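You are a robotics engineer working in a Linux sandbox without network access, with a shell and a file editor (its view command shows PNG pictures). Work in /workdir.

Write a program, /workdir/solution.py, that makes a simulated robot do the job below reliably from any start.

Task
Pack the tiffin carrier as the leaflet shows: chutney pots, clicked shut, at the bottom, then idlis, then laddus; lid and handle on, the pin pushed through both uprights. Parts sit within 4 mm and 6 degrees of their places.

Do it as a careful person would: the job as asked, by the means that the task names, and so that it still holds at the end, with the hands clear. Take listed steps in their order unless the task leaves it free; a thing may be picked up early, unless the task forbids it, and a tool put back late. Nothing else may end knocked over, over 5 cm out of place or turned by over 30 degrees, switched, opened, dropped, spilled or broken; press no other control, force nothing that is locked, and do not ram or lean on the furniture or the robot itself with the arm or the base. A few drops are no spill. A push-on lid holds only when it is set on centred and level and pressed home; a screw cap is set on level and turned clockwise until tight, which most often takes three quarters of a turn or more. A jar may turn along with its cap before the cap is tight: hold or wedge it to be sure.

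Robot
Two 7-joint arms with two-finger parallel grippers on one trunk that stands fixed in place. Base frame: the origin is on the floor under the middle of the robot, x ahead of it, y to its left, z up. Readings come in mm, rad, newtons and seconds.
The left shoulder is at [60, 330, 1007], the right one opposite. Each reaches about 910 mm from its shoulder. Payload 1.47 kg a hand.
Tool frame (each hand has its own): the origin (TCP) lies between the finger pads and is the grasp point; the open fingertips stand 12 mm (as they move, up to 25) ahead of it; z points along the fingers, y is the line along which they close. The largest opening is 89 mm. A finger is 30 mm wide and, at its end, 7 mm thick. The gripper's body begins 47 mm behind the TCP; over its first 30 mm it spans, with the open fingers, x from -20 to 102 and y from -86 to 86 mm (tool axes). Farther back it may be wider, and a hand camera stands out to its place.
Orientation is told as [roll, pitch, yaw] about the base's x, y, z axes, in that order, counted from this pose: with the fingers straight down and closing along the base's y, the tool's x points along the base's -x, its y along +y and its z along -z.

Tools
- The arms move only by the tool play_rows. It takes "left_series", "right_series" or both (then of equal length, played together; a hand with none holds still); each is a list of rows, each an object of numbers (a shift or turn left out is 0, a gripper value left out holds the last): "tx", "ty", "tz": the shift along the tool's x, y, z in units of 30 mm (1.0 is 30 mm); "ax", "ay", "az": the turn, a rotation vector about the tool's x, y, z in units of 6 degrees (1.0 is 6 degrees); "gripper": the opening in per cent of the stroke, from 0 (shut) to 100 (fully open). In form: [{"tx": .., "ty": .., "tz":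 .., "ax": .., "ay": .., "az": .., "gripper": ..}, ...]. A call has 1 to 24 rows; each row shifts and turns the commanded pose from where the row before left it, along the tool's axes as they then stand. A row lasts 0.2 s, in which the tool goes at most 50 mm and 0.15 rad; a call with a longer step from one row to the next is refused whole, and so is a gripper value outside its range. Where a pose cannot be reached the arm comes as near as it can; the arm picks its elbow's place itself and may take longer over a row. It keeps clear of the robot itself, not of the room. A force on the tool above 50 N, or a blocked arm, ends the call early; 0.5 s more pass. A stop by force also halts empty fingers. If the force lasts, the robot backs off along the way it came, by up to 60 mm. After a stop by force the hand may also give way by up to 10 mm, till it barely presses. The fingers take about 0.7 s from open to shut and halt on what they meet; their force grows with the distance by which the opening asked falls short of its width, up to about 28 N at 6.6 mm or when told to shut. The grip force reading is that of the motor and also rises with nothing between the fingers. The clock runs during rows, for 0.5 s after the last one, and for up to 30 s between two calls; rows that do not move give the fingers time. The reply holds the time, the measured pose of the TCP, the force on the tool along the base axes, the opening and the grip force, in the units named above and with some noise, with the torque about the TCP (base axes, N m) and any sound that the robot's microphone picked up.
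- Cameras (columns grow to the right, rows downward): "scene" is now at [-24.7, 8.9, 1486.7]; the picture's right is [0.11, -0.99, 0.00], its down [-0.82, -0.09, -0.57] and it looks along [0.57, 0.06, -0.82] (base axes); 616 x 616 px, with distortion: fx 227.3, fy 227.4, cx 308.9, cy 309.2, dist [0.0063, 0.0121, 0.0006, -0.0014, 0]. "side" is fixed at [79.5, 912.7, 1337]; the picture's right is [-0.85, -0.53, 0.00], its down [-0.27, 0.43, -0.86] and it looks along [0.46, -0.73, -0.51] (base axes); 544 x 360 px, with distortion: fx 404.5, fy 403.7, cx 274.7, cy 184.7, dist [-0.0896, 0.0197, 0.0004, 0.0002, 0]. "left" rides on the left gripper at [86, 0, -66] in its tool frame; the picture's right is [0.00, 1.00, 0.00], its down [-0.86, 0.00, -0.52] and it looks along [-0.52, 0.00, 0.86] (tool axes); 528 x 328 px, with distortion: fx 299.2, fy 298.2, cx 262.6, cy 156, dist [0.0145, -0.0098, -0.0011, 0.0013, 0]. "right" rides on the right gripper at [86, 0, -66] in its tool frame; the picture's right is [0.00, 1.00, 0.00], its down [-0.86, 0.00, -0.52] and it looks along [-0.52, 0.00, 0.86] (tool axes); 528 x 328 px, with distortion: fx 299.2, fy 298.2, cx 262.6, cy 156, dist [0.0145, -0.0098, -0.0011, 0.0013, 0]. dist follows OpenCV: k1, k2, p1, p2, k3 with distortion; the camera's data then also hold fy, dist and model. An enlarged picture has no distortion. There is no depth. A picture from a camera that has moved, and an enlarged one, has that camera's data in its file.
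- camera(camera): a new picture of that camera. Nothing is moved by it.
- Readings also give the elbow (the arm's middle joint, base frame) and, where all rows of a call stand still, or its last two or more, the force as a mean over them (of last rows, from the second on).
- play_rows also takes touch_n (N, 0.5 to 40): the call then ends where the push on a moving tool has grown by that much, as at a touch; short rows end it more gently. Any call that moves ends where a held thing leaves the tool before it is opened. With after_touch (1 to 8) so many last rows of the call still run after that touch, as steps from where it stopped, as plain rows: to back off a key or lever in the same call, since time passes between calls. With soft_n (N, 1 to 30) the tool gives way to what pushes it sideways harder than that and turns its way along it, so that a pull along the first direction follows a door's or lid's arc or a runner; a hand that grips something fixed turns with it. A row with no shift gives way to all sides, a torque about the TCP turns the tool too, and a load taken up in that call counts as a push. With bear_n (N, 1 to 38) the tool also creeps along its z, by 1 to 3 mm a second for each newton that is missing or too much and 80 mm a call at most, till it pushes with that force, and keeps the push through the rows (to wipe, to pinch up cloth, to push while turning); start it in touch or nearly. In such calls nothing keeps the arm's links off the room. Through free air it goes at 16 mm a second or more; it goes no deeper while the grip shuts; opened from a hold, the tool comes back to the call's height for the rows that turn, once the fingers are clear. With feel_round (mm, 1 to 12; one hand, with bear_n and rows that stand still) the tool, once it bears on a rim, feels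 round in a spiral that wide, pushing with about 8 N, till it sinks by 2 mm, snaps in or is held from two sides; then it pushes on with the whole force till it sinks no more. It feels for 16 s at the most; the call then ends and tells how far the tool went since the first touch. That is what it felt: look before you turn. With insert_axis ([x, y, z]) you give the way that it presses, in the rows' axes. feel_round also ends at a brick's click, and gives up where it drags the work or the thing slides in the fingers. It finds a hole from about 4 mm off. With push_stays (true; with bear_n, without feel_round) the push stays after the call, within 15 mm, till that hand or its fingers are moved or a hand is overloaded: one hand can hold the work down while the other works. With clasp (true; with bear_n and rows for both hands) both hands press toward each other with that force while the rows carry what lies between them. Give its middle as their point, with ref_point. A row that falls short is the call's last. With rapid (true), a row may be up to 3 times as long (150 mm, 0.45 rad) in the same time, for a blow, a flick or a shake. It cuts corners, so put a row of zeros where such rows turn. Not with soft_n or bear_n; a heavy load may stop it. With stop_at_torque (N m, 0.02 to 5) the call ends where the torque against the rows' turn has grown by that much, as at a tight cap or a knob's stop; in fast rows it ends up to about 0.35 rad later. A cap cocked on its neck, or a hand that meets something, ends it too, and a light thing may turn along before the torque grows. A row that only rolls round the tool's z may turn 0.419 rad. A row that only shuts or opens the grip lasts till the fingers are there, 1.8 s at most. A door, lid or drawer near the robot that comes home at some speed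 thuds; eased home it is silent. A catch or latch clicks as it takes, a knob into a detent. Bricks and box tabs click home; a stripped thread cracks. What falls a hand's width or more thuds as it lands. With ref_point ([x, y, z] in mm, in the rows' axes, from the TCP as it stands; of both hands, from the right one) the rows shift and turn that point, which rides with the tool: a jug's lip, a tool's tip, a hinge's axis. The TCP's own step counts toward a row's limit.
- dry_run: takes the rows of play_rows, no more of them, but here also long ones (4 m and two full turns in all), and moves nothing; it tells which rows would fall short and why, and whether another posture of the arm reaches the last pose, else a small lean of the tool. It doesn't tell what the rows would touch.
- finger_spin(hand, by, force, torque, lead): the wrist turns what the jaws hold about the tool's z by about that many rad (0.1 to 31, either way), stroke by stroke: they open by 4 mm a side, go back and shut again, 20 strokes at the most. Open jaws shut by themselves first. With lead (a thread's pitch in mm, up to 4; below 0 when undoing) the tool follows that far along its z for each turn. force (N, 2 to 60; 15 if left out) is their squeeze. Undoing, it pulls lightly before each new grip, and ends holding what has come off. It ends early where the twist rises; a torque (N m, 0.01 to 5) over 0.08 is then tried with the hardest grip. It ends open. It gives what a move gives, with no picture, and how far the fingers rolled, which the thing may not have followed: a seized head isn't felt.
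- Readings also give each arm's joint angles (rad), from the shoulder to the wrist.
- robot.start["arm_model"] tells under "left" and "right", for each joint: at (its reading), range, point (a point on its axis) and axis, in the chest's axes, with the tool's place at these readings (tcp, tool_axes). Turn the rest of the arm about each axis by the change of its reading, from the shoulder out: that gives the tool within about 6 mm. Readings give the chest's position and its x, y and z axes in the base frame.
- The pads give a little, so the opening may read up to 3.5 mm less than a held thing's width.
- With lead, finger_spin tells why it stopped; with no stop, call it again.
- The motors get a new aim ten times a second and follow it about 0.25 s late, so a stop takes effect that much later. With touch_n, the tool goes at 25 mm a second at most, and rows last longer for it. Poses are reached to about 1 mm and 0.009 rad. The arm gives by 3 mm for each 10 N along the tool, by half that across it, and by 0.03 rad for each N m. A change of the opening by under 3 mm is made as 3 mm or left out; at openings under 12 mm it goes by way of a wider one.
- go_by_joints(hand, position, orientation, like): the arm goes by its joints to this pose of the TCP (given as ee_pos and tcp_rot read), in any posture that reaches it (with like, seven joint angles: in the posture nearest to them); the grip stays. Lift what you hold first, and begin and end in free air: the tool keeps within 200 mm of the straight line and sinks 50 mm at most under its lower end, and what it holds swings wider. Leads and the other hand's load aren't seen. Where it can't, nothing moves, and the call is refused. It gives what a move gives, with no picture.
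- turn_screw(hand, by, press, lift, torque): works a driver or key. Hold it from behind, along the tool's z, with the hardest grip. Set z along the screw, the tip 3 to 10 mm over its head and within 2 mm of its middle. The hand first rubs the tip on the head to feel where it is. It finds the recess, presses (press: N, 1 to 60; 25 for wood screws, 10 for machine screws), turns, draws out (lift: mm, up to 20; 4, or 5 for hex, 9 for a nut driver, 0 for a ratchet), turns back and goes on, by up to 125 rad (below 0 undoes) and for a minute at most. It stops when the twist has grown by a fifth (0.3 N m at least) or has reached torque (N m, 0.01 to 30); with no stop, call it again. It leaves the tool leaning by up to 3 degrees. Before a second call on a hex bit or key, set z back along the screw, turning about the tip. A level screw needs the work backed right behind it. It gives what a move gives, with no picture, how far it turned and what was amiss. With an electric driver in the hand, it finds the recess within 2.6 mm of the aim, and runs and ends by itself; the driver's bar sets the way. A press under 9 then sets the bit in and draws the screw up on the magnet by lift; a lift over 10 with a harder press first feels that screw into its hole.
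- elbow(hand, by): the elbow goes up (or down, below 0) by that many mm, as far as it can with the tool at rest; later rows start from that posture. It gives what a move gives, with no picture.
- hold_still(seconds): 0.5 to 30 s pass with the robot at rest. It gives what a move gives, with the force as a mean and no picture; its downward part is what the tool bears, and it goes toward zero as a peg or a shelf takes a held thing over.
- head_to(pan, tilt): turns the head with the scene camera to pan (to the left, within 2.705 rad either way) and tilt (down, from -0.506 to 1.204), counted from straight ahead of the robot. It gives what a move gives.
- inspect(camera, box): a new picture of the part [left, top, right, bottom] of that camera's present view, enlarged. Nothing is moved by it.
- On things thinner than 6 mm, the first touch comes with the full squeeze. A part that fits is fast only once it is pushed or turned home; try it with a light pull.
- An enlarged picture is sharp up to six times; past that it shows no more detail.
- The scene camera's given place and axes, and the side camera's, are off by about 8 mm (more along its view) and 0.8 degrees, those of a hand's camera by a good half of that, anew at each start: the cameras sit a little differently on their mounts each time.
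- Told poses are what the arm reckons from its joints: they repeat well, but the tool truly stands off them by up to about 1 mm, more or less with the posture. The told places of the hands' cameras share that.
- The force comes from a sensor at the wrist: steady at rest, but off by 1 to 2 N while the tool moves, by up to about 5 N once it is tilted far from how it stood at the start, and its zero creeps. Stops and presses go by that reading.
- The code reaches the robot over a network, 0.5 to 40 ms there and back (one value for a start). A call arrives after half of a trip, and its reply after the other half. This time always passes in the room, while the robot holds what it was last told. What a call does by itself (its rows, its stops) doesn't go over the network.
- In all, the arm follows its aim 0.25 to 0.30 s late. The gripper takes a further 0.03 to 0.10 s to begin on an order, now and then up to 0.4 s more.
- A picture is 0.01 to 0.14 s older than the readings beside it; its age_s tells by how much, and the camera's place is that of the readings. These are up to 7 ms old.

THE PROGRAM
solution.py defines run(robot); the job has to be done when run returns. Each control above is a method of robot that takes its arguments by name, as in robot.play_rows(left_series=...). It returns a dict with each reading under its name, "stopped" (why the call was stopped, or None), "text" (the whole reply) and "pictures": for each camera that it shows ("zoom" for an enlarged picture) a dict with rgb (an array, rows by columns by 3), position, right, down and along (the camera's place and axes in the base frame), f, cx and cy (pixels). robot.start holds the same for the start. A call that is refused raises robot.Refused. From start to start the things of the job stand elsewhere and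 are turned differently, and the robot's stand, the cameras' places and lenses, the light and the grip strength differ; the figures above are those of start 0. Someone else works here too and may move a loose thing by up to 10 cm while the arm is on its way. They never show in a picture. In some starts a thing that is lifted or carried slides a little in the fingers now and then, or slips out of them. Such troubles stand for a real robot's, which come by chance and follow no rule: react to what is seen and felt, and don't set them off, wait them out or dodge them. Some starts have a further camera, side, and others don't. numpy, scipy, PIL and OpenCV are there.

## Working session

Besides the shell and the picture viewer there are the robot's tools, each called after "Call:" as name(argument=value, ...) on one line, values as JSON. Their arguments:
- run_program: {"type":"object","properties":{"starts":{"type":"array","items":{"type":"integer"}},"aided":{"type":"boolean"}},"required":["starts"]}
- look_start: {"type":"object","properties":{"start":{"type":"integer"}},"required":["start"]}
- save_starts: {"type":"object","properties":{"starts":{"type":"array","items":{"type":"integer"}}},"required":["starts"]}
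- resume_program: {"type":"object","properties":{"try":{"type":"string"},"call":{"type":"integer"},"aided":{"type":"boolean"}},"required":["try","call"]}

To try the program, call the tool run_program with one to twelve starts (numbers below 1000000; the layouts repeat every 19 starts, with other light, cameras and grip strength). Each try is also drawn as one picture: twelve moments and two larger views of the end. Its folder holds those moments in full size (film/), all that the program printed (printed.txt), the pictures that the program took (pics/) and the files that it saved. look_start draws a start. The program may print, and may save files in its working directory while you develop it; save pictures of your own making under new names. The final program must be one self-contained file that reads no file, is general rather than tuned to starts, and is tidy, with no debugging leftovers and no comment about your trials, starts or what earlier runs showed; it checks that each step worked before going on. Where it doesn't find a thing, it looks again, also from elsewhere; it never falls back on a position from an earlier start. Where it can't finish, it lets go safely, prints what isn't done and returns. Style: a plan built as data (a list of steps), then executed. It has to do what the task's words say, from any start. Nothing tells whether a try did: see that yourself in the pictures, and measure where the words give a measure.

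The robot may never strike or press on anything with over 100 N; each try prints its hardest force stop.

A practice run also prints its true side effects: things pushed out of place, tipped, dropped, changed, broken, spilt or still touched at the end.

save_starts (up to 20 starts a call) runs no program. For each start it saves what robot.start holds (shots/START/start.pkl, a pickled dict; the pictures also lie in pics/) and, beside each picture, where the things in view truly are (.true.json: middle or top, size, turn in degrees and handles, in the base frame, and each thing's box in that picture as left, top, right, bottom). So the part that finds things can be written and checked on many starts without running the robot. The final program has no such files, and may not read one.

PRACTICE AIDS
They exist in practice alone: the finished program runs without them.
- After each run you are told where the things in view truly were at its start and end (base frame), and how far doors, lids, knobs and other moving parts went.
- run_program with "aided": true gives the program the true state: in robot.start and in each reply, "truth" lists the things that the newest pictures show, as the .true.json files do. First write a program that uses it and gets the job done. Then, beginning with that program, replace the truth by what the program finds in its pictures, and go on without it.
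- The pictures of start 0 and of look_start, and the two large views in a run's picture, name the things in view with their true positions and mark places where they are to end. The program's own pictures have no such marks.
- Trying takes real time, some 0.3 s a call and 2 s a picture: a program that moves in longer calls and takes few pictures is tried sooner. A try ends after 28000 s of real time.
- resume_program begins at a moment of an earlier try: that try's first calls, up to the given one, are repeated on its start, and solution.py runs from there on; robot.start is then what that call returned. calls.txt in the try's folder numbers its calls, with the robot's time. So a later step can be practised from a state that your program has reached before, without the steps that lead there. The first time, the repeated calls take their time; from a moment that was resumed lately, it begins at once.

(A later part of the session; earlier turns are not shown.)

```bash
cd /workdir; ls; wc -l src/*; cat dev/build.sh; cat src/g_job.py
```

```text
dev
pics
runs
shots
solution.py
src
start0
   403 src/a_base.py
   312 src/b_shapes.py
   339 src/c_sight.py
   182 src/d_scan.py
   260 src/e_world.py
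   234 src/f_plan.py
   709 src/g_job.py
  2439 total
#!/bin/bash
# build.sh [clean | STOP [RESUME]]
cd /workdir
python3 - "$@" <<'P'
import sys,glob
s='\n'.join(open(f).read().rstrip('\n')+'\n\n' for f in sorted(glob.glob('src/*.py'))).rstrip('\n')+'\n'
a=sys.argv[1:]
if a[:1]!=['clean']:
    s+=open('dev/harness.py').read()+f"STOP={a[0] if a else 0}; RESUME={(a[1] if len(a)>1 and a[1]!='-' else None)!r}; DROP={a[2] if len(a)>2 else {}}\n"
compile(s,'s','exec'); open('solution.py','w').write(s); print(s.count('\n'),'lines')
P
# ---------------------------------------------------------------- the job

ATTEMPTS = 8
CROSS = np.array([[0, 0, 0], [1, 0, 0], [-1, 0, 0], [0, 1, 0], [0, -1, 0]])
NUDGES = {"cap": 1.2 * CROSS, "tin": 1.6 * CROSS, "lid": 1.6 * CROSS, "handle": 1.4 * CROSS}    # tries round the aim
DOWN = {"pot": 3.0, "cap": 3.0, "tin": 2.1, "lid": 2.1, "handle": 9.0}      # a load that stops higher than this has caught on something
PIN_STANDOFF = 12.0                            # of its tip from the first upright, while it is lined up
PIN_PITCHES = (0.0, 0.0, -0.9, 0.9)            # tries with its tip a little higher and lower
CARRIER_TOP = block([-85, -60, 130], [180, 60, 190], 60)


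@dataclass
class Load:
    """A thing in a hand."""
    arm: Arm
    thing: Thing
    inside: Pose                               # the thing in the tool frame
    droop: float = 0.0                         # how much lower it may hang by now

    @property
    def points(self):
        return self.inside(np.vstack(SOLIDS[self.thing.kind])[::5]) + [0, 0, self.droop]


class Job:
    """The robot at its table. The public methods are the actions of the plan."""

    def __init__(self, robot):
        readings = dict(robot.start)
        self.arms = [Arm(robot, readings, side) for side in ("left", "right")]
        self.eyes, self.world, self.load = Eyes(robot), None, None
        self.tries = collections.Counter()     # how often each step has been begun
        self.poses = collections.defaultdict(list)                  # the tool poses at which each step has been tried
        self.placed = {}                       # for each step, the thing that was let go at its place
        self.done = set()
        self.lost_at = None                    # where a thing last slipped from the fingers

    # ---- moving about

    def _load_of(self, arm):
        return self.load.points if self.load and self.load.arm is arm else None

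    def _fly(self, arm, goal, opening=None):
        """Goes up, across over everything, and down to a pose."""
        world = self.world
        here, there = (arm.within_reach(max(pose, cruising(world, pose, self._load_of(arm)), key=lambda p: p.p[2]))
                       for pose in (arm.aim, goal))
        arm.drive(arm.reachable_route(here))
        arm.roam(off_wall(world, arm, here), off_wall(world, arm, there), opening=opening)
        arm.roam(there, goal)

    def _park(self, arm):
        home = np.array([380.0, np.sign(arm.shoulder[1]) * 340.0, 1200.0])
        if np.linalg.norm(arm.pose.p - home) < 30.0:
            return
        if self.world is None and abs(arm.aim.p[1]) > 450.0:
            arm.swing_up(home[2] + 60.0)       # the hand may hang over the wall beside the table, or behind it
        goal = tool_pose(home, 120.0 if arm.twist(arm.pose) < 0 else 240.0)
        if self.world:
            self._fly(arm, goal)
        else:
            arm.roam(goal)

    def _travel(self, arm, goal, opening=None):
        """Goes to a pose, with the other arm out of the way."""
        for other in self.arms:
            if other is not arm:
                self._park(other)
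        if apart(arm.aim.p, goal.p) < 12.0 and arm.aim.angle_to(goal) < 8.0:
            arm.go(goal, opening=opening)
        else:
            self._fly(arm, goal, opening)

    def _hover(self, arm, tool, higher=0.0, opening=None):
        """Goes to the height of passage over a tool pose."""
        self._travel(arm, arm.within_reach(cruising(self.world, tool, self._load_of(arm)).raised(higher)), opening)

    def clear_hands(self, _step=None):
        for arm in self.arms[::-1]:
            self._park(arm)

    # ---- looking

    def look_at_table(self, step):
        """Calibrates the cameras and finds the things."""
        self.world = None
        self.eyes.mounting.clear()
        self.clear_hands()
        tiles = [self.eyes.by_head(strip) for strip in TABLE_STRIPS]
        self.eyes.learn_tint("scene", tiles)
        front, right = table_top(tiles, TABLE_HEIGHT)[:, :2].min(0)
        self.arms[1].ledge = np.array([right, TABLE_HEIGHT + WALL_HEIGHT])
        middle = np.array([np.clip(front + 170.0, 430.0, 530.0) + 25.0 * ((self.tries[step] - 1) % 3), 60.0, TABLE_HEIGHT])
        views, heights = [], []
        for arm in self.arms:
            seen, height = self.eyes.calibrate(arm, middle + [0, np.sign(arm.shoulder[1]) * 235.0, 0])
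            views, heights = views + seen[::2], heights + [height]
            self._park(arm)
        middle[2] = np.mean(heights)
        self.eyes.mounting["scene"] = calibrate_head(tiles, views, middle)
        self.world = World(table_top(tiles, middle[2]))
        self.world.take_in(tiles)
        self._look_around(*self.world.missing)
        if not self.world.packed("frame"):
            raise Trouble("the frame was not found")

    def _look_around(self, *kinds):
        """Looks for missing things with the hand cameras, all over the table."""
        world = self.world
        front, right = world.top[:, :2].min(0)
        for x, y in ((330, 120), (330, 450), (130, 450), (130, 120), (130, -100), (130, right + 220), (330, right + 220), (330, -100)):
            if any(world.missing[kind] for kind in kinds):
                for arm, pose in vantages(world, [self.arms[int(y < 0)]], [front + x, y, world.z], 380.0, leans=(20, 0))[:1]:
                    self._travel(arm, pose, STROKE)
                    world.take_in([self.eyes.by_hand(arm)])

    def _survey(self):
        """Finds the carrier and all loose things anew, from the head."""
        self.clear_hands()
        world, tiles = self.world, [self.eyes.by_head(strip) for strip in TABLE_STRIPS]
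        frame, world.things = world.frame, world.loose("leaflet") + world.packed()
        if not world.measure_carrier(tiles, 9.0):
            if world.packed("tin"):
                world.measure_carrier(tiles, 110.0, 45.0)
            else:
                world.things.remove(frame)     # the bare frame is told from the lid and the tins by the scan
        world.take_in(tiles)
        if not world.packed():
            world.things.append(frame)
        self._face_frame()

    def _face_frame(self):
        """The frame looks the same from both ends; its x is taken to point to the side of the pin's knob."""
        frame = self.world.frame
        if not self.world.packed("pot") and abs(wrap(frame.pose.yaw - CARRIER_YAW)) > 90.0:
            frame.pose = frame.pose * standing([0, 0, 0], 180.0)

    def _picture(self, arm, clouds, margin):
        """A hand camera's picture of these solids, with the hand's load left out."""
        view = self.eyes.by_hand(arm, surround(clouds, margin))
        if self._load_of(arm) is not None:
            view.hide([(view.tool * self.load.inside)(cloud) for cloud in SOLIDS[self.load.thing.kind]], 1.5)
        return view

    def _look_at_carrier(self, arm, reach=7.0, turn=4.0):
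        """Measures the carrier from where the hand is. Returns the picture."""
        world = self.world
        clouds = [world.tier.pose(circle(TIN_OUTER, TIN_HEIGHT if world.tier.kind == "tin" else 4.0, 1.0))]
        if arm.pose.p[2] > world.skyline:
            clouds.append(world.frame.pose(block([-64, -8, 170], [64, 8, 180])))
        view = self._picture(arm, clouds, reach)
        if not world.measure_carrier([view], reach, turn):
            raise Trouble("the carrier is not where it was")
        return view

    def _overlook(self, step):
        """Measures the carrier from above, from another side at each try of the step. Returns the picture."""
        choice = vantages(self.world, self.arms, self.world.frame.pose.p + 120.0 * UP, 260.0)
        arm, pose = choice[2 * (self.tries[step] - 1) % max(len(choice), 1)]
        self._travel(arm, pose, STROKE)
        return self._look_at_carrier(arm)

    def _find(self, arm, thing, reach=8.0, turn=6.0):
        """Measures a thing from where the hand is. Returns whether it was there."""
        return self.world.find(self._picture(arm, thing.solids, reach + 6.0), thing, reach, turn)

    def _measure_load(self):
        """Checks that the load is still held, and looks how a hard one sits in the fingers. Returns whether it slid."""
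        load = self.load
        kind, grip = load.thing.kind, GRIPS[load.thing.kind]
        if not self._holding():
            raise Trouble(f"the {kind} slipped from the fingers")
        if kind in FOOD:
            return False
        view = self.eyes.by_hand(load.arm, surround([load.arm.pose(load.points)], 6.0))
        pivot = standing(view.tool([0, 0, tip_ahead(grip.width) - grip.tips]), tool_angles(view.tool)[0])
        pose, sureness = in_fingers(view, kind, view.tool * load.inside, pivot)
        if sureness < 0.22:
            raise Trouble(f"the {kind} is not in the fingers as it should be")
        before, load.inside = load.inside, view.tool.inverse() * pose
        return load.inside.p[2] - before.p[2] > 2.0 or load.inside.angle_to(before) > 3.0

    # ---- taking and giving

    def _close(self, arm, kind):
        """Shuts the fingers on a thing: fully on a hard one, and on food till they just hold it."""
        width = GRIPS[kind].width
        if kind not in FOOD:
            arm.grip(0.0, wait=1)
            if abs(arm.width - width) > (2.0 if kind == "frame" else 3.5):
                raise Trouble(f"the fingers did not close on the {kind}")
            return
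        asked = width - 2.0
        for _ in range(8):
            arm.grip(asked, wait=3)
            squeeze = self._steady_squeeze(arm)
            if squeeze > (0.6 if arm.width - asked > 0.8 else 1.05):       # jaws that fall short by a millimetre press hard
                return
            asked -= np.clip(1.0 - squeeze / 1.6, 0.35, 1.0)
            arm.grip(asked + 9.0)              # the fingers make no step as small as that
        raise Trouble(f"the fingers did not find the {kind}")

    @staticmethod
    def _steady_squeeze(arm):
        """The grip force, once two readings agree."""
        readings = []
        while len(readings) < 2 or (abs(readings[-1] - readings[-2]) > 0.6 and len(readings) < 5):
            arm.rest()
            readings.append(arm.squeeze)
        return np.mean(readings[-2:])

    def _holding(self):
        arm, kind = self.load.arm, self.load.thing.kind
        if kind in FOOD:
            return arm.squeeze > 0.6 or self._steady_squeeze(arm) > 0.3
        return arm.squeeze > 0.5 and arm.width > GRIPS[kind].width - 4.0

    def _grasp(self, move, look=True):
        arm, thing = move.arm, move.thing
        self._travel(arm, (thing.pose * move.grasp).raised(LIFT), move.opening)
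        if look and not self._find(arm, thing):
            raise Trouble(f"the {thing.kind} is not where it was")
        goal = thing.pose * move.grasp
        if arm.feel(goal, via=[goal.raised(LIFT - 8.0)]) > 2.5:
            raise Trouble(f"the fingers met something on their way to the {thing.kind}")
        self._close(arm, thing.kind)
        inside = arm.pose.inverse() * thing.pose
        inside.p[1] = move.grasp.inverse().p[1]                  # the fingers have centred it
        self.load, thing.packed = Load(arm, thing, inside), thing.packed and thing.kind in SMALL

    def _pick(self, move):
        self._grasp(move)
        move.arm.go(move.arm.aim.raised(LIFT), speed=120.0)
        if not self._holding():
            raise Trouble(f"the {move.thing.kind} slipped from the fingers")

    def _let_go(self, height):
        """Lets go of the load, which rests at that height, and lifts the hand off."""
        load, self.load = self.load, None
        pose, load.thing.packed = load.arm.pose * load.inside, load.thing in self.placed.values()
        self.world.note(load.thing, standing([*pose.p[:2], height], pose.yaw))
        load.arm.grip(load.arm.width + GRIPS[load.thing.kind].release, wait=1)
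        load.arm.go(load.arm.within_reach(load.arm.aim.raised(LIFT)), speed=120.0)

    def _set_down(self, place):
        """Sets the load down at a place where it can stand."""
        arm, soft = self.load.arm, self.load.thing.kind in FOOD
        goal = place * self.load.inside.inverse()
        self._travel(arm, goal.raised(LIFT))
        arm.feel(goal, 2.5 if soft else 4.0, beyond=0.0 if soft else 3.0)
        self._let_go(place.p[2])

    def _transfer(self, move):
        self._pick(move)
        self._set_down(move.place * move.spin)

    def _fetch(self, thing, plan):
        """Brings a thing to a free spot at which plan(thing) finds a way on. Returns that way, or None."""
        for place in free_spots(self.world, self.arms, thing)[:12:3]:
            move = plan_move(self.world, self.arms, thing, place)
            if move and plan(Thing(thing.kind, place * move.spin)):
                self._transfer(move)
                return plan(thing)
        return None

    def _topple(self, toppling):
        """Bears on the plate of a fallen handle and draws it over, which swings the bar up."""
        arm, start, goal = toppling
        self._travel(arm, start.raised(LIFT), 0.0)
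        if abs(short := arm.feel(start, beyond=4.0)) > 3.0:
            raise Trouble("the fingers did not find the edge of the handle's plate")
        arm.follow([start.toward(goal, share).raised(short) for share in np.clip(np.arange(-4, 20) / 12, 0, 1)], bear_n=8.0)
        arm.go(arm.aim.raised(LIFT), speed=60.0)

    def _right(self, thing):
        """Turns a thing that has fallen over a quarter turn nearer to upright."""
        along = thing.pose.yaw + np.array([-30, 0, 30, 150, 180, 210])
        for arm, pose in vantages(self.world, self.arms, thing.pose.p, 380.0, along, (0,))[:1]:
            self._travel(arm, pose, STROKE)
            if not self._find(arm, thing, 10.0, 180.0):
                raise Trouble(f"the {thing.kind} is not where it was")
        planner, action = (plan_toppling, self._topple) if thing.kind == "tipped handle" else (plan_tipping, self._transfer)
        plan = functools.partial(planner, self.world, self.arms)
        if not (way := plan(thing) or self._fetch(thing, plan)):
            raise Trouble(f"no hand can stand up the {thing.kind}")
        action(way)
        self._survey()

    def empty_hands(self):
        """Lifts the hands out of where they are, and puts back what they hold."""
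< truncated lines 318-424 >
...      arm, seat, via = move.arm, self._aim(step, move), []
        if step.kind in SMALL:
            inward, clear = self.world.inward(step.kind, self.world.seat(step)), SOLIDS[step.kind][0][:, 2].max() + 3.0
            arm.settle(seat.raised(LIFT - 5.0).shifted(inward))
            via = [seat.raised(clear + 4.0).shifted(inward), seat.raised(clear)]
        if step.kind in FOOD:                  # it may hang a little lower in the light grip
            return arm.feel(seat.raised(0.5), 2.5, via=via) < 6.5
        for nudge in NUDGES.get(step.kind, CROSS[:1]):
            goal = seat.shifted(turned(tool_angles(seat)[0]) @ nudge)
            if not via:
                arm.settle(goal.raised(arm.aim.p[2] - goal.p[2]))
            short, via = arm.feel(goal, beyond=6.0, via=via), []
            if short < DOWN[step.kind] or (step.kind in SMALL and short > 9.0):
                return short < DOWN[step.kind]
            arm.go(arm.aim.raised(6.0), speed=60.0)
        return False

    def _release(self, step):
        """Lets go of the load at the step's place."""
        self.placed[step] = self.load.thing
        self._let_go(self.world.seat(step).p[2])

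    def _click_on(self, step):
        """Presses the held cap home on its pot. If it does not click in the grip, the shut fingers press on its top."""
        arm, cap = self.load.arm, self.load.thing
        arm.press(20.0)
        self._release(step)
        if arm.snapped:
            return
        yaw, lean, _ = tool_angles(arm.aim)
        tool = tool_pose(cap.pose([0, 0, CAP_HEIGHT]), yaw, lean) * Pose([np.clip(2.0 * lean, -10, 10), 0, -tip_ahead(0.0)])
        self._travel(arm, tool.raised(LIFT), 0.0)
        if -5.0 < arm.feel(tool, beyond=6.0) < 3.5:
            arm.press(28.0)
        arm.go(arm.aim.raised(LIFT), speed=120.0)

    def _forget(self, step):
        """Notes that a step's thing is not in the carrier after all."""
        thing = self.placed.pop(step)
        self.world.things = [other for other in self.world.things if other is not thing]

    def _bring(self, step):
        """Takes a thing to the step's place; a cap is clicked shut there."""
        world, move = self.world, self._choose(step, self.arms)
        arm = move.arm
        if step.kind not in SMALL:
            self._hover(arm, world.seat(step) * move.spin * move.grasp, 25.0, 60.0)
            self._look_at_carrier(arm)
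        self._pick(move)
        arm.snapped = False
        for _ in range(2):
            self._hover(arm, self._aim(step, move))
            self._sight(step, move)
            if step.kind in SMALL:
                self._travel(arm, self._aim(step, move).raised(LIFT))
                self._sight(step, move)
            if self._lower(step, move):
                break
        else:
            raise Trouble(f"the {step.kind} does not go down into its place")
        if step.kind == "cap" and not (pot := world.pot_at(world.seat(step))).shut:
            try:
                self._click_on(step)
            finally:
                pot.shut = arm.snapped
        else:
            self._release(step)

    def _near_seat(self, step):
        """Whether a step's thing is near enough to its place; later tries may use up more of the 4 mm."""
        pose, seat = self.placed[step].pose, self.world.seat(step)
        askew = 0.0 if step.kind in ROUND else abs(wrap(pose.yaw - seat.yaw, 180))
        return apart(pose.p, seat.p) < min(2.75 + 0.25 * self.tries[step], 3.9) and askew < 5.0

    def _in_place(self, step):
        """Looks whether the step's thing sits in its place. Its neighbours' steps are undone where they do not."""
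        world, thing, view = self.world, self.placed[step], self._overlook(step)
        for other, neighbour in self.placed.items():
            if other is not step and neighbour in world.contents and world.find(view, neighbour, needed=0.45):
                if not self._near_seat(other):
                    self.done.discard(other)
        if thing is world.tier:
            if step.kind == "tin":
                world.measure_lugs(view)
        elif not (world.find(view, thing) or step.kind in SMALL and world.find(view, thing, reach=None)):
            if step.kind in SMALL or not thing.packed:
                self._forget(step)
            return False
        thing.checked = self._near_seat(step) and (step.kind != "cap" or world.pot_at(world.seat(step)).shut)
        return thing.checked

    def pack(self, step):
        """Sees to it that a thing sits in its place in the carrier."""
        world = self.world
        if step.kind in SMALL and step not in self.placed and self.tries[step] > 1 and world.missing[step.kind]:
            self.placed[step] = Thing(step.kind, world.seat(step), packed=True)        # it may have fallen into the tin
            world.things.append(self.placed[step])
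        if step in self.placed and self._in_place(step):
            return
        if step.kind in SMALL or step not in self.placed or self.tries[step] > 2:      # a large part first gets another look
            self._bring(step)
            if self._in_place(step):
                return
        raise Trouble(f"the {step.kind} is not seen to sit in its place")

    # ---- the pin

    def _watch(self, from_above):
        """A picture of the carrier's top, from the left hand or else from the head; the carrier is measured in it."""
        world, (watcher, holder) = self.world, self.arms
        hand = [holder.pose(block(*corners, 8.0)) for corners in hand_boxes(round(holder.width))]
        frame, top = world.frame.pose, world.frame.pose(CARRIER_TOP)
        if from_above:
            target = frame([40, 0, HOLE_HEIGHT])
            choice = [pose for _, pose in vantages(world, [watcher], target, 300.0, range(60, 241, 20), (30, 15))
                      if clearance(pose, hand_boxes(STROKE), np.vstack(hand)) > 15.0]
            if not choice:
                raise Trouble("the left hand finds no place to watch the pin from")
            self._fly(watcher, min(choice, key=lambda pose: apart(pose(LENS.p), target) // 40.0), STROKE)
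            view = self.eyes.by_hand(watcher, top)
        self._park(watcher)
        view = (view if from_above else self.eyes.by_head(top)).without(hand)
        if not world.measure_carrier([view], 8.0):
            raise Trouble("the carrier is not where it was")
        return view

    def _measure_pin(self):
        """Checks from the side that the pin has not tipped in the fingers, and measures from above how it lies in them."""
        load, view = self.load, self._watch(from_above=False)
        if not self._holding():
            raise Trouble("the pin slipped from the fingers")
        tool, pin = load.arm.pose, load.arm.pose * load.inside
        pins = [Pose(tool.p, pin.R @ turned(pitch=pitch) @ pin.R.T) * pin.shifted(-tool.p) for pitch in np.arange(-12, 12.1, 0.75)]
        level, tipped = (fit([view], shaft_outline, pose, (0, 0, 3, 0, 1, 0))
                         for pose in (pin, search(view, shaft_outline, pins, square(6.0, 1.5, [UP]))))
        if tipped[0].angle_to(pin) > 3.0 and tipped[1] > level[1] + 0.15:
            load.inside = tool.inverse() * tipped[0]
            raise Trouble("the pin has tipped in the fingers")
        view = self._watch(from_above=True)
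        pin = search(view, shaft_outline, spun(pin, 3.0, 0.5), square(3.0, 0.75, [pin.R[:, 1]]), 0.75)
        pin, support, _ = fit([view], pin_outline, pin, (0.3, 2, 0, 0, 0, 2), 1.5)
        if support < 0.25:
            raise Trouble("the pin is not seen clearly")
        load.inside = tool.inverse() * pin

    def _examine(self, pin):
        """Measures a pin that may have left its rest, from beside it and from above."""
        def steepness(choice):
            _, y, z = (pin.pose.inverse() * choice[1])(LENS.p)
            return np.degrees(np.arctan2(z, abs(y)))

        views = []
        for slope in (45.0, 90.0):
            choice = vantages(self.world, self.arms, pin.pose([60, 0, 0]), 420.0, leans=(-15, 0, 15))
            arm, pose = min(choice, key=lambda entry: abs(steepness(entry) - slope) // 8.0)
            self._travel(arm, pose, STROKE)
            views.append(self._picture(arm, pin.solids, 20.0))
        pin.pose = lying_pin(*views, pin.pose)

    @staticmethod
    def _thread(arm, start, goal, depths, free):
        """Slides the pin gently by these depths, giving way where a hole presses on it. Returns whether it arrived."""
        length, along = np.linalg.norm(goal.p - start.p), unit(goal.p - start.p)
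        way, stops = [start.toward(goal, depth / length) for depth in [*depths[depths < length], length]], [-np.inf] * 2
        for _ in range(8):
            if not arm.follow([pose for pose in way if (pose.p - arm.pose.p) @ along > 0.5], touch_n=2.5):
                return True
            force = arm.rest() - free
            aside = force - (force @ along) * along
            stops.append(arm.pose.p @ along)
            if -force @ along > 2.0 + 0.5 * np.linalg.norm(aside) or stops[-1] < stops[-3] + 2.0:
                break
            way = [pose.shifted(0.5 * aside) for pose in way]
            arm.go(arm.aim.shifted(0.5 * aside), speed=30.0)
        return False

    def _push_through(self, arm, start, goal):
        """Pushes the pin to its goal, or draws it back if it meets something. Returns whether it is in the uprights."""
        free, depths = arm.rest(), np.arange(0, 2 * PIN_TIP, 1.5)
        near_hole = np.abs(depths[:, None] - PIN_STANDOFF - [0.0, 2 * UPRIGHT]).min(1) < 7.0
        with contextlib.suppress(*FAULTS):
            if self._thread(arm, start, goal, depths[near_hole | (depths % 4.5 == 0)], free):
                self._watch(from_above=False)
                return True
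        back = unit(start.p - goal.p)
        return not self._thread(arm, arm.aim, arm.aim.shifted(back * (0.1 + (start.p - arm.aim.p) @ back)), depths[::3], free)

    def _insert(self, step):
        """Takes the pin with the right hand and pushes it through, under the eye of the left."""
        def tool(offset):
            return self.world.seat(step) * offset * self.load.inside.inverse()

        arm, drawn = self.arms[1], Pose([step.spot.p[0] - PIN_TIP - UPRIGHT - PIN_STANDOFF, 0, 0])
        if self.tries[step] > 1:
            self._examine(self._candidates(step)[0])
        self._pick(self._choose(step, [arm]))
        self._hover(arm, tool(drawn), 25.0)
        self._watch(from_above=False)
        self._travel(arm, tool(drawn))
        for pitch in PIN_PITCHES:
            self._measure_pin()
            start = tool(drawn * Pose([0, 0, 0], turned(pitch=pitch)))
            lined_up = np.linalg.norm(start.p - arm.pose.p) < 5.0 and start.angle_to(arm.pose) < 3.0
            arm.settle(start)
            if lined_up and self._push_through(arm, start, tool(Pose([0, 0, 0]))):
                return self._release(step)
        raise Trouble("the pin does not go through the uprights")

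    def _slide_pin(self, step):
        """Takes the pin that is in the uprights by its knob again, and slides it to its place."""
        arm, seat = self.arms[1], self.world.seat(step)
        move = self._choose(step, [arm])
        way = seat.R[:, 0] * ((seat.p - move.thing.pose.p) @ seat.R[:, 0])
        self._grasp(move, look=False)
        try:
            arm.feel(arm.aim.shifted(way), 3.0)
        finally:
            self._release(step)

    def _pin_in_place(self, step):
        """Looks how deep the pin sits in the uprights. If it is not seen there, it is taken to have fallen out."""
        self._park(self.arms[1])
        view = self._watch(from_above=True).without(solids_of(self.world.packed("handle"))[1:2])
        seat, pin = self.world.seat(step), self.placed[step]
        pose = seat * Pose(seat.inverse()(pin.pose.p) * [1, 0, 0])
        pose = search(view, pin_outline, [pose], square(20.0, 1.5, [seat.R[:, 0]]))
        pin.pose, support, _ = fit([view], pin_outline, pose, (5, 1, 0, 0, 0, 0.5))
        if support < 0.3:
            self._forget(step)
            raise Trouble("the pin is not seen in the uprights")
        return self._near_seat(step)

    def lock(self, step):
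        """Sees to it that the pin is through both uprights."""
        if step not in self.placed:
            self._insert(step)
        if self._pin_in_place(step):
            return
        self._slide_pin(step)
        if not self._pin_in_place(step):
            raise Trouble("the pin is not seen to sit in its place")


# ---------------------------------------------------------------- the plan

@dataclass(frozen=True, eq=False)
class Step:
    name: str
    action: object
    kind: str = None
    spot: Pose = None                          # the thing's place in the frame


def tin(level):
    return Step(f"put tin {level + 1} in the frame", Job.pack, "tin", Pose([0, 0, FRAME_FLOOR + level * TIN_PITCH]))


def three(verb, kind, level, radius, over_floor=0.0):
    height = FRAME_FLOOR + level * TIN_PITCH + TIN_FLOOR + over_floor
    return [Step(f"{verb} {kind} {number}", Job.pack, kind, standing(radius * heading(azimuth) + height * UP, azimuth))
            for number, azimuth in enumerate((90, 210, 330), 1)]


PLAN = [
    Step("look at the table", Job.look_at_table),
    Step("stand the frame within reach", Job.stand_carrier),
    tin(0),
    *three("pack", "pot", 0, 29.6),
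    *three("click on", "cap", 0, 29.6, POT_HEIGHT - 5.0),
    Step("stand the carrier within reach of the tray", Job.stand_carrier),
    tin(1),
    *three("pack", "idli", 1, 29.3),
    tin(2),
    *three("pack", "laddu", 2, 24.0),
    Step("put the lid on", Job.pack, "lid", Pose([0, 0, 135.0])),
    Step("put the handle on", Job.pack, "handle", Pose([0, 0, 154.0])),
    Step("push the pin through", Job.lock, "pin", standing([82.2, 0, HOLE_HEIGHT], 180.0)),
    Step("clear the hands", Job.clear_hands),
]


def attempt(job, step, after_trouble):
    """Tries a step once. Returns whether it is done."""
    job.tries[step] += 1
    try:
        if after_trouble:
            job.recover()
        step.action(job, step)
    except FAULTS as fault:
        print(f"{step.name}: {fault}")
        return False
    job.done.add(step)
    return True


def carry_out(job, plan):
    """Works on the first step that is not done, till none is left or one has failed too often. Returns those left."""
    well = True
    while (left := [step for step in plan if step not in job.done]) and job.tries[left[0]] < ATTEMPTS:
        well = attempt(job, left[0], after_trouble=not well)
    return left


def run(robot):
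    job = Job(robot)
    left = carry_out(job, PLAN)
    if not left:
        print("The carrier is packed.")
        return
    for action in (job.empty_hands, job.clear_hands):
        with contextlib.suppress(*FAULTS):
            action()
    print("Not done:", "; ".join(step.name for step in left))
```

```bash
cd /workdir; sed -n 305,420p src/g_job.py
```

```text
        """Gets ready for another try."""
        self.empty_hands()
        if self.world and self.world.packed():
            self._survey()

    # ---- standing the carrier

    def _carry(self, goal):
        """Carries the frame, with what is in it, to a place on the table."""
        world = self.world
        if apart(goal.p, world.frame.pose.p) > 1.0 or abs(wrap(goal.yaw - world.frame.pose.yaw, 180)) > 8.0:
            for looked in (False, True):
                plan = plan_carry(world, self.arms, goal)
                if plan is None:
                    raise Trouble("no hand can carry the frame")
                arm, hold, way = plan
                self._hover(arm, way[0] * hold, 0.0 if looked else 30.0, GRIPS["frame"].room)
                self._look_at_carrier(arm)
            start = world.frame.pose * hold
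            if arm.feel(start, via=[start.raised(36.0)]) > 2.5:
                raise Trouble("the fingers met something on their way to the upright")
            self._close(arm, "frame")
            try:
                arm.drive(arm.route(start.raised(6.0), speed=20.0) + [(pose * hold).raised(6.0) for pose in way[1:]])
            finally:
                arm.feel(arm.aim.raised(start.p[2] - arm.aim.p[2] - 1.0), beyond=6.0)
                arm.grip(GRIPS["frame"].room, wait=1)
                moved = arm.pose * hold.inverse()
                world.move_carrier(world.frame, standing([*moved.p[:2], world.z], moved.yaw))
            self._hover(arm, arm.aim, 30.0)
            self._look_at_carrier(arm, 9.0, 8.0)
        self._face_frame()

    def stand_carrier(self, _step):
        """Stands the carrier where both hands can work on it."""
        self._carry(carrier_spot(self.world, self.arms))

    # ---- packing

    def _candidates(self, step):
        """The things that could serve for a step, the nearest first. One that was lost may lean on the carrier."""
        world = self.world
        if step in self.placed:
            return [self.placed[step]]
        for _ in range(3):
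            if not world.loose(step.kind):
                self._look_around(step.kind)
            if world.loose(step.kind) or not world.fallen(step.kind):
                break
            self._right(world.fallen(step.kind)[0])
        if not world.loose(step.kind):
            if self.lost_at is not None and apart(self.lost_at, world.frame.pose.p) < 150.0 and not world.packed("lid"):
                self._carry(carrier_spot(world, self.arms, self.lost_at))
            raise Trouble(f"no {step.kind} was found")
        return sorted(world.loose(step.kind), key=lambda thing: apart(thing.pose.p, world.seat(step).p))

    def _choose(self, step, arms):
        """The easiest way for one of these arms to do a step; a thing that is out of reach is fetched first."""
        def plan(thing):
            return plan_move(self.world, arms, thing, self.world.seat(step), self.poses[step])

        things = self._candidates(step)
        move = next(filter(None, map(plan, things)), None)
        if not move and step not in self.placed:
            move = self._fetch(things[0], plan)
        if not move:
            if not self.world.packed("lid"):
                self.stand_carrier(step)
            raise Trouble(f"no hand can bring the {step.kind} to its place")
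        self.poses[step] += [move.thing.pose * move.grasp, move.place * move.spin * move.grasp]
        return move

    def _aim(self, step, move):
        """The tool's pose that puts the load in its place."""
        seat = self.world.seat(step)
        if step.kind == "cap" and not (pot := self.world.pot_at(seat)).shut:
            seat = Pose([*self.world.room_for_cap(pot), seat.p[2]], seat.R)
        return seat * move.spin * self.load.inside.inverse()

    def _sight(self, step, move):
        """Measures the load and its place from where the hand is."""
        arm, world = move.arm, self.world
        if self._measure_load() and step.kind in (*SMALL, "handle") and self.tries[step] < 4:
            raise Trouble(f"the {step.kind} slid in the fingers")
        self._look_at_carrier(arm)
        if step.kind == "cap" and arm.pose.p[2] < world.skyline and not (pot := world.pot_at(world.seat(step))).shut:
            self._find(arm, pot, 3.0, 0.0)
        if clearance(self._aim(step, move), hand_boxes(round(arm.width)), np.vstack(world.frame.solids)) < -1.0:
            raise Trouble(f"the {step.kind} has turned in the fingers too far for the hand to pass the uprights")

    def _lower(self, step, move):
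        """Lowers the load into its place, trying a little aside where it rests too high. Returns whether it is down."""
        arm, seat, via = move.arm, self._aim(step, move), []
        if step.kind in SMALL:
            inward, clear = self.world.inward(step.kind, self.world.seat(step)), SOLIDS[step.kind][0][:, 2].max() + 3.0
            arm.settle(seat.raised(LIFT - 5.0).shifted(inward))
            via = [seat.raised(clear + 4.0).shifted(inward), seat.raised(clear)]
        if step.kind in FOOD:                  # it may hang a little lower in the light grip
            return arm.feel(seat.raised(0.5), 2.5, via=via) < 6.5
        for nudge in NUDGES.get(step.kind, CROSS[:1]):
            goal = seat.shifted(turned(tool_angles(seat)[0]) @ nudge)
            if not via:
                arm.settle(goal.raised(arm.aim.p[2] - goal.p[2]))
            short, via = arm.feel(goal, beyond=6.0, via=via), []
            if short < DOWN[step.kind] or (step.kind in SMALL and short > 9.0):
                return short < DOWN[step.kind]
            arm.go(arm.aim.raised(6.0), speed=60.0)
        return False

    def _release(self, step):
        """Lets go of the load at the step's place."""
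        self.placed[step] = self.load.thing
        self._let_go(self.world.seat(step).p[2])

    def _click_on(self, step):
        """Presses the held cap home on its pot. If it does not click in the grip, the shut fingers press on its top."""
```

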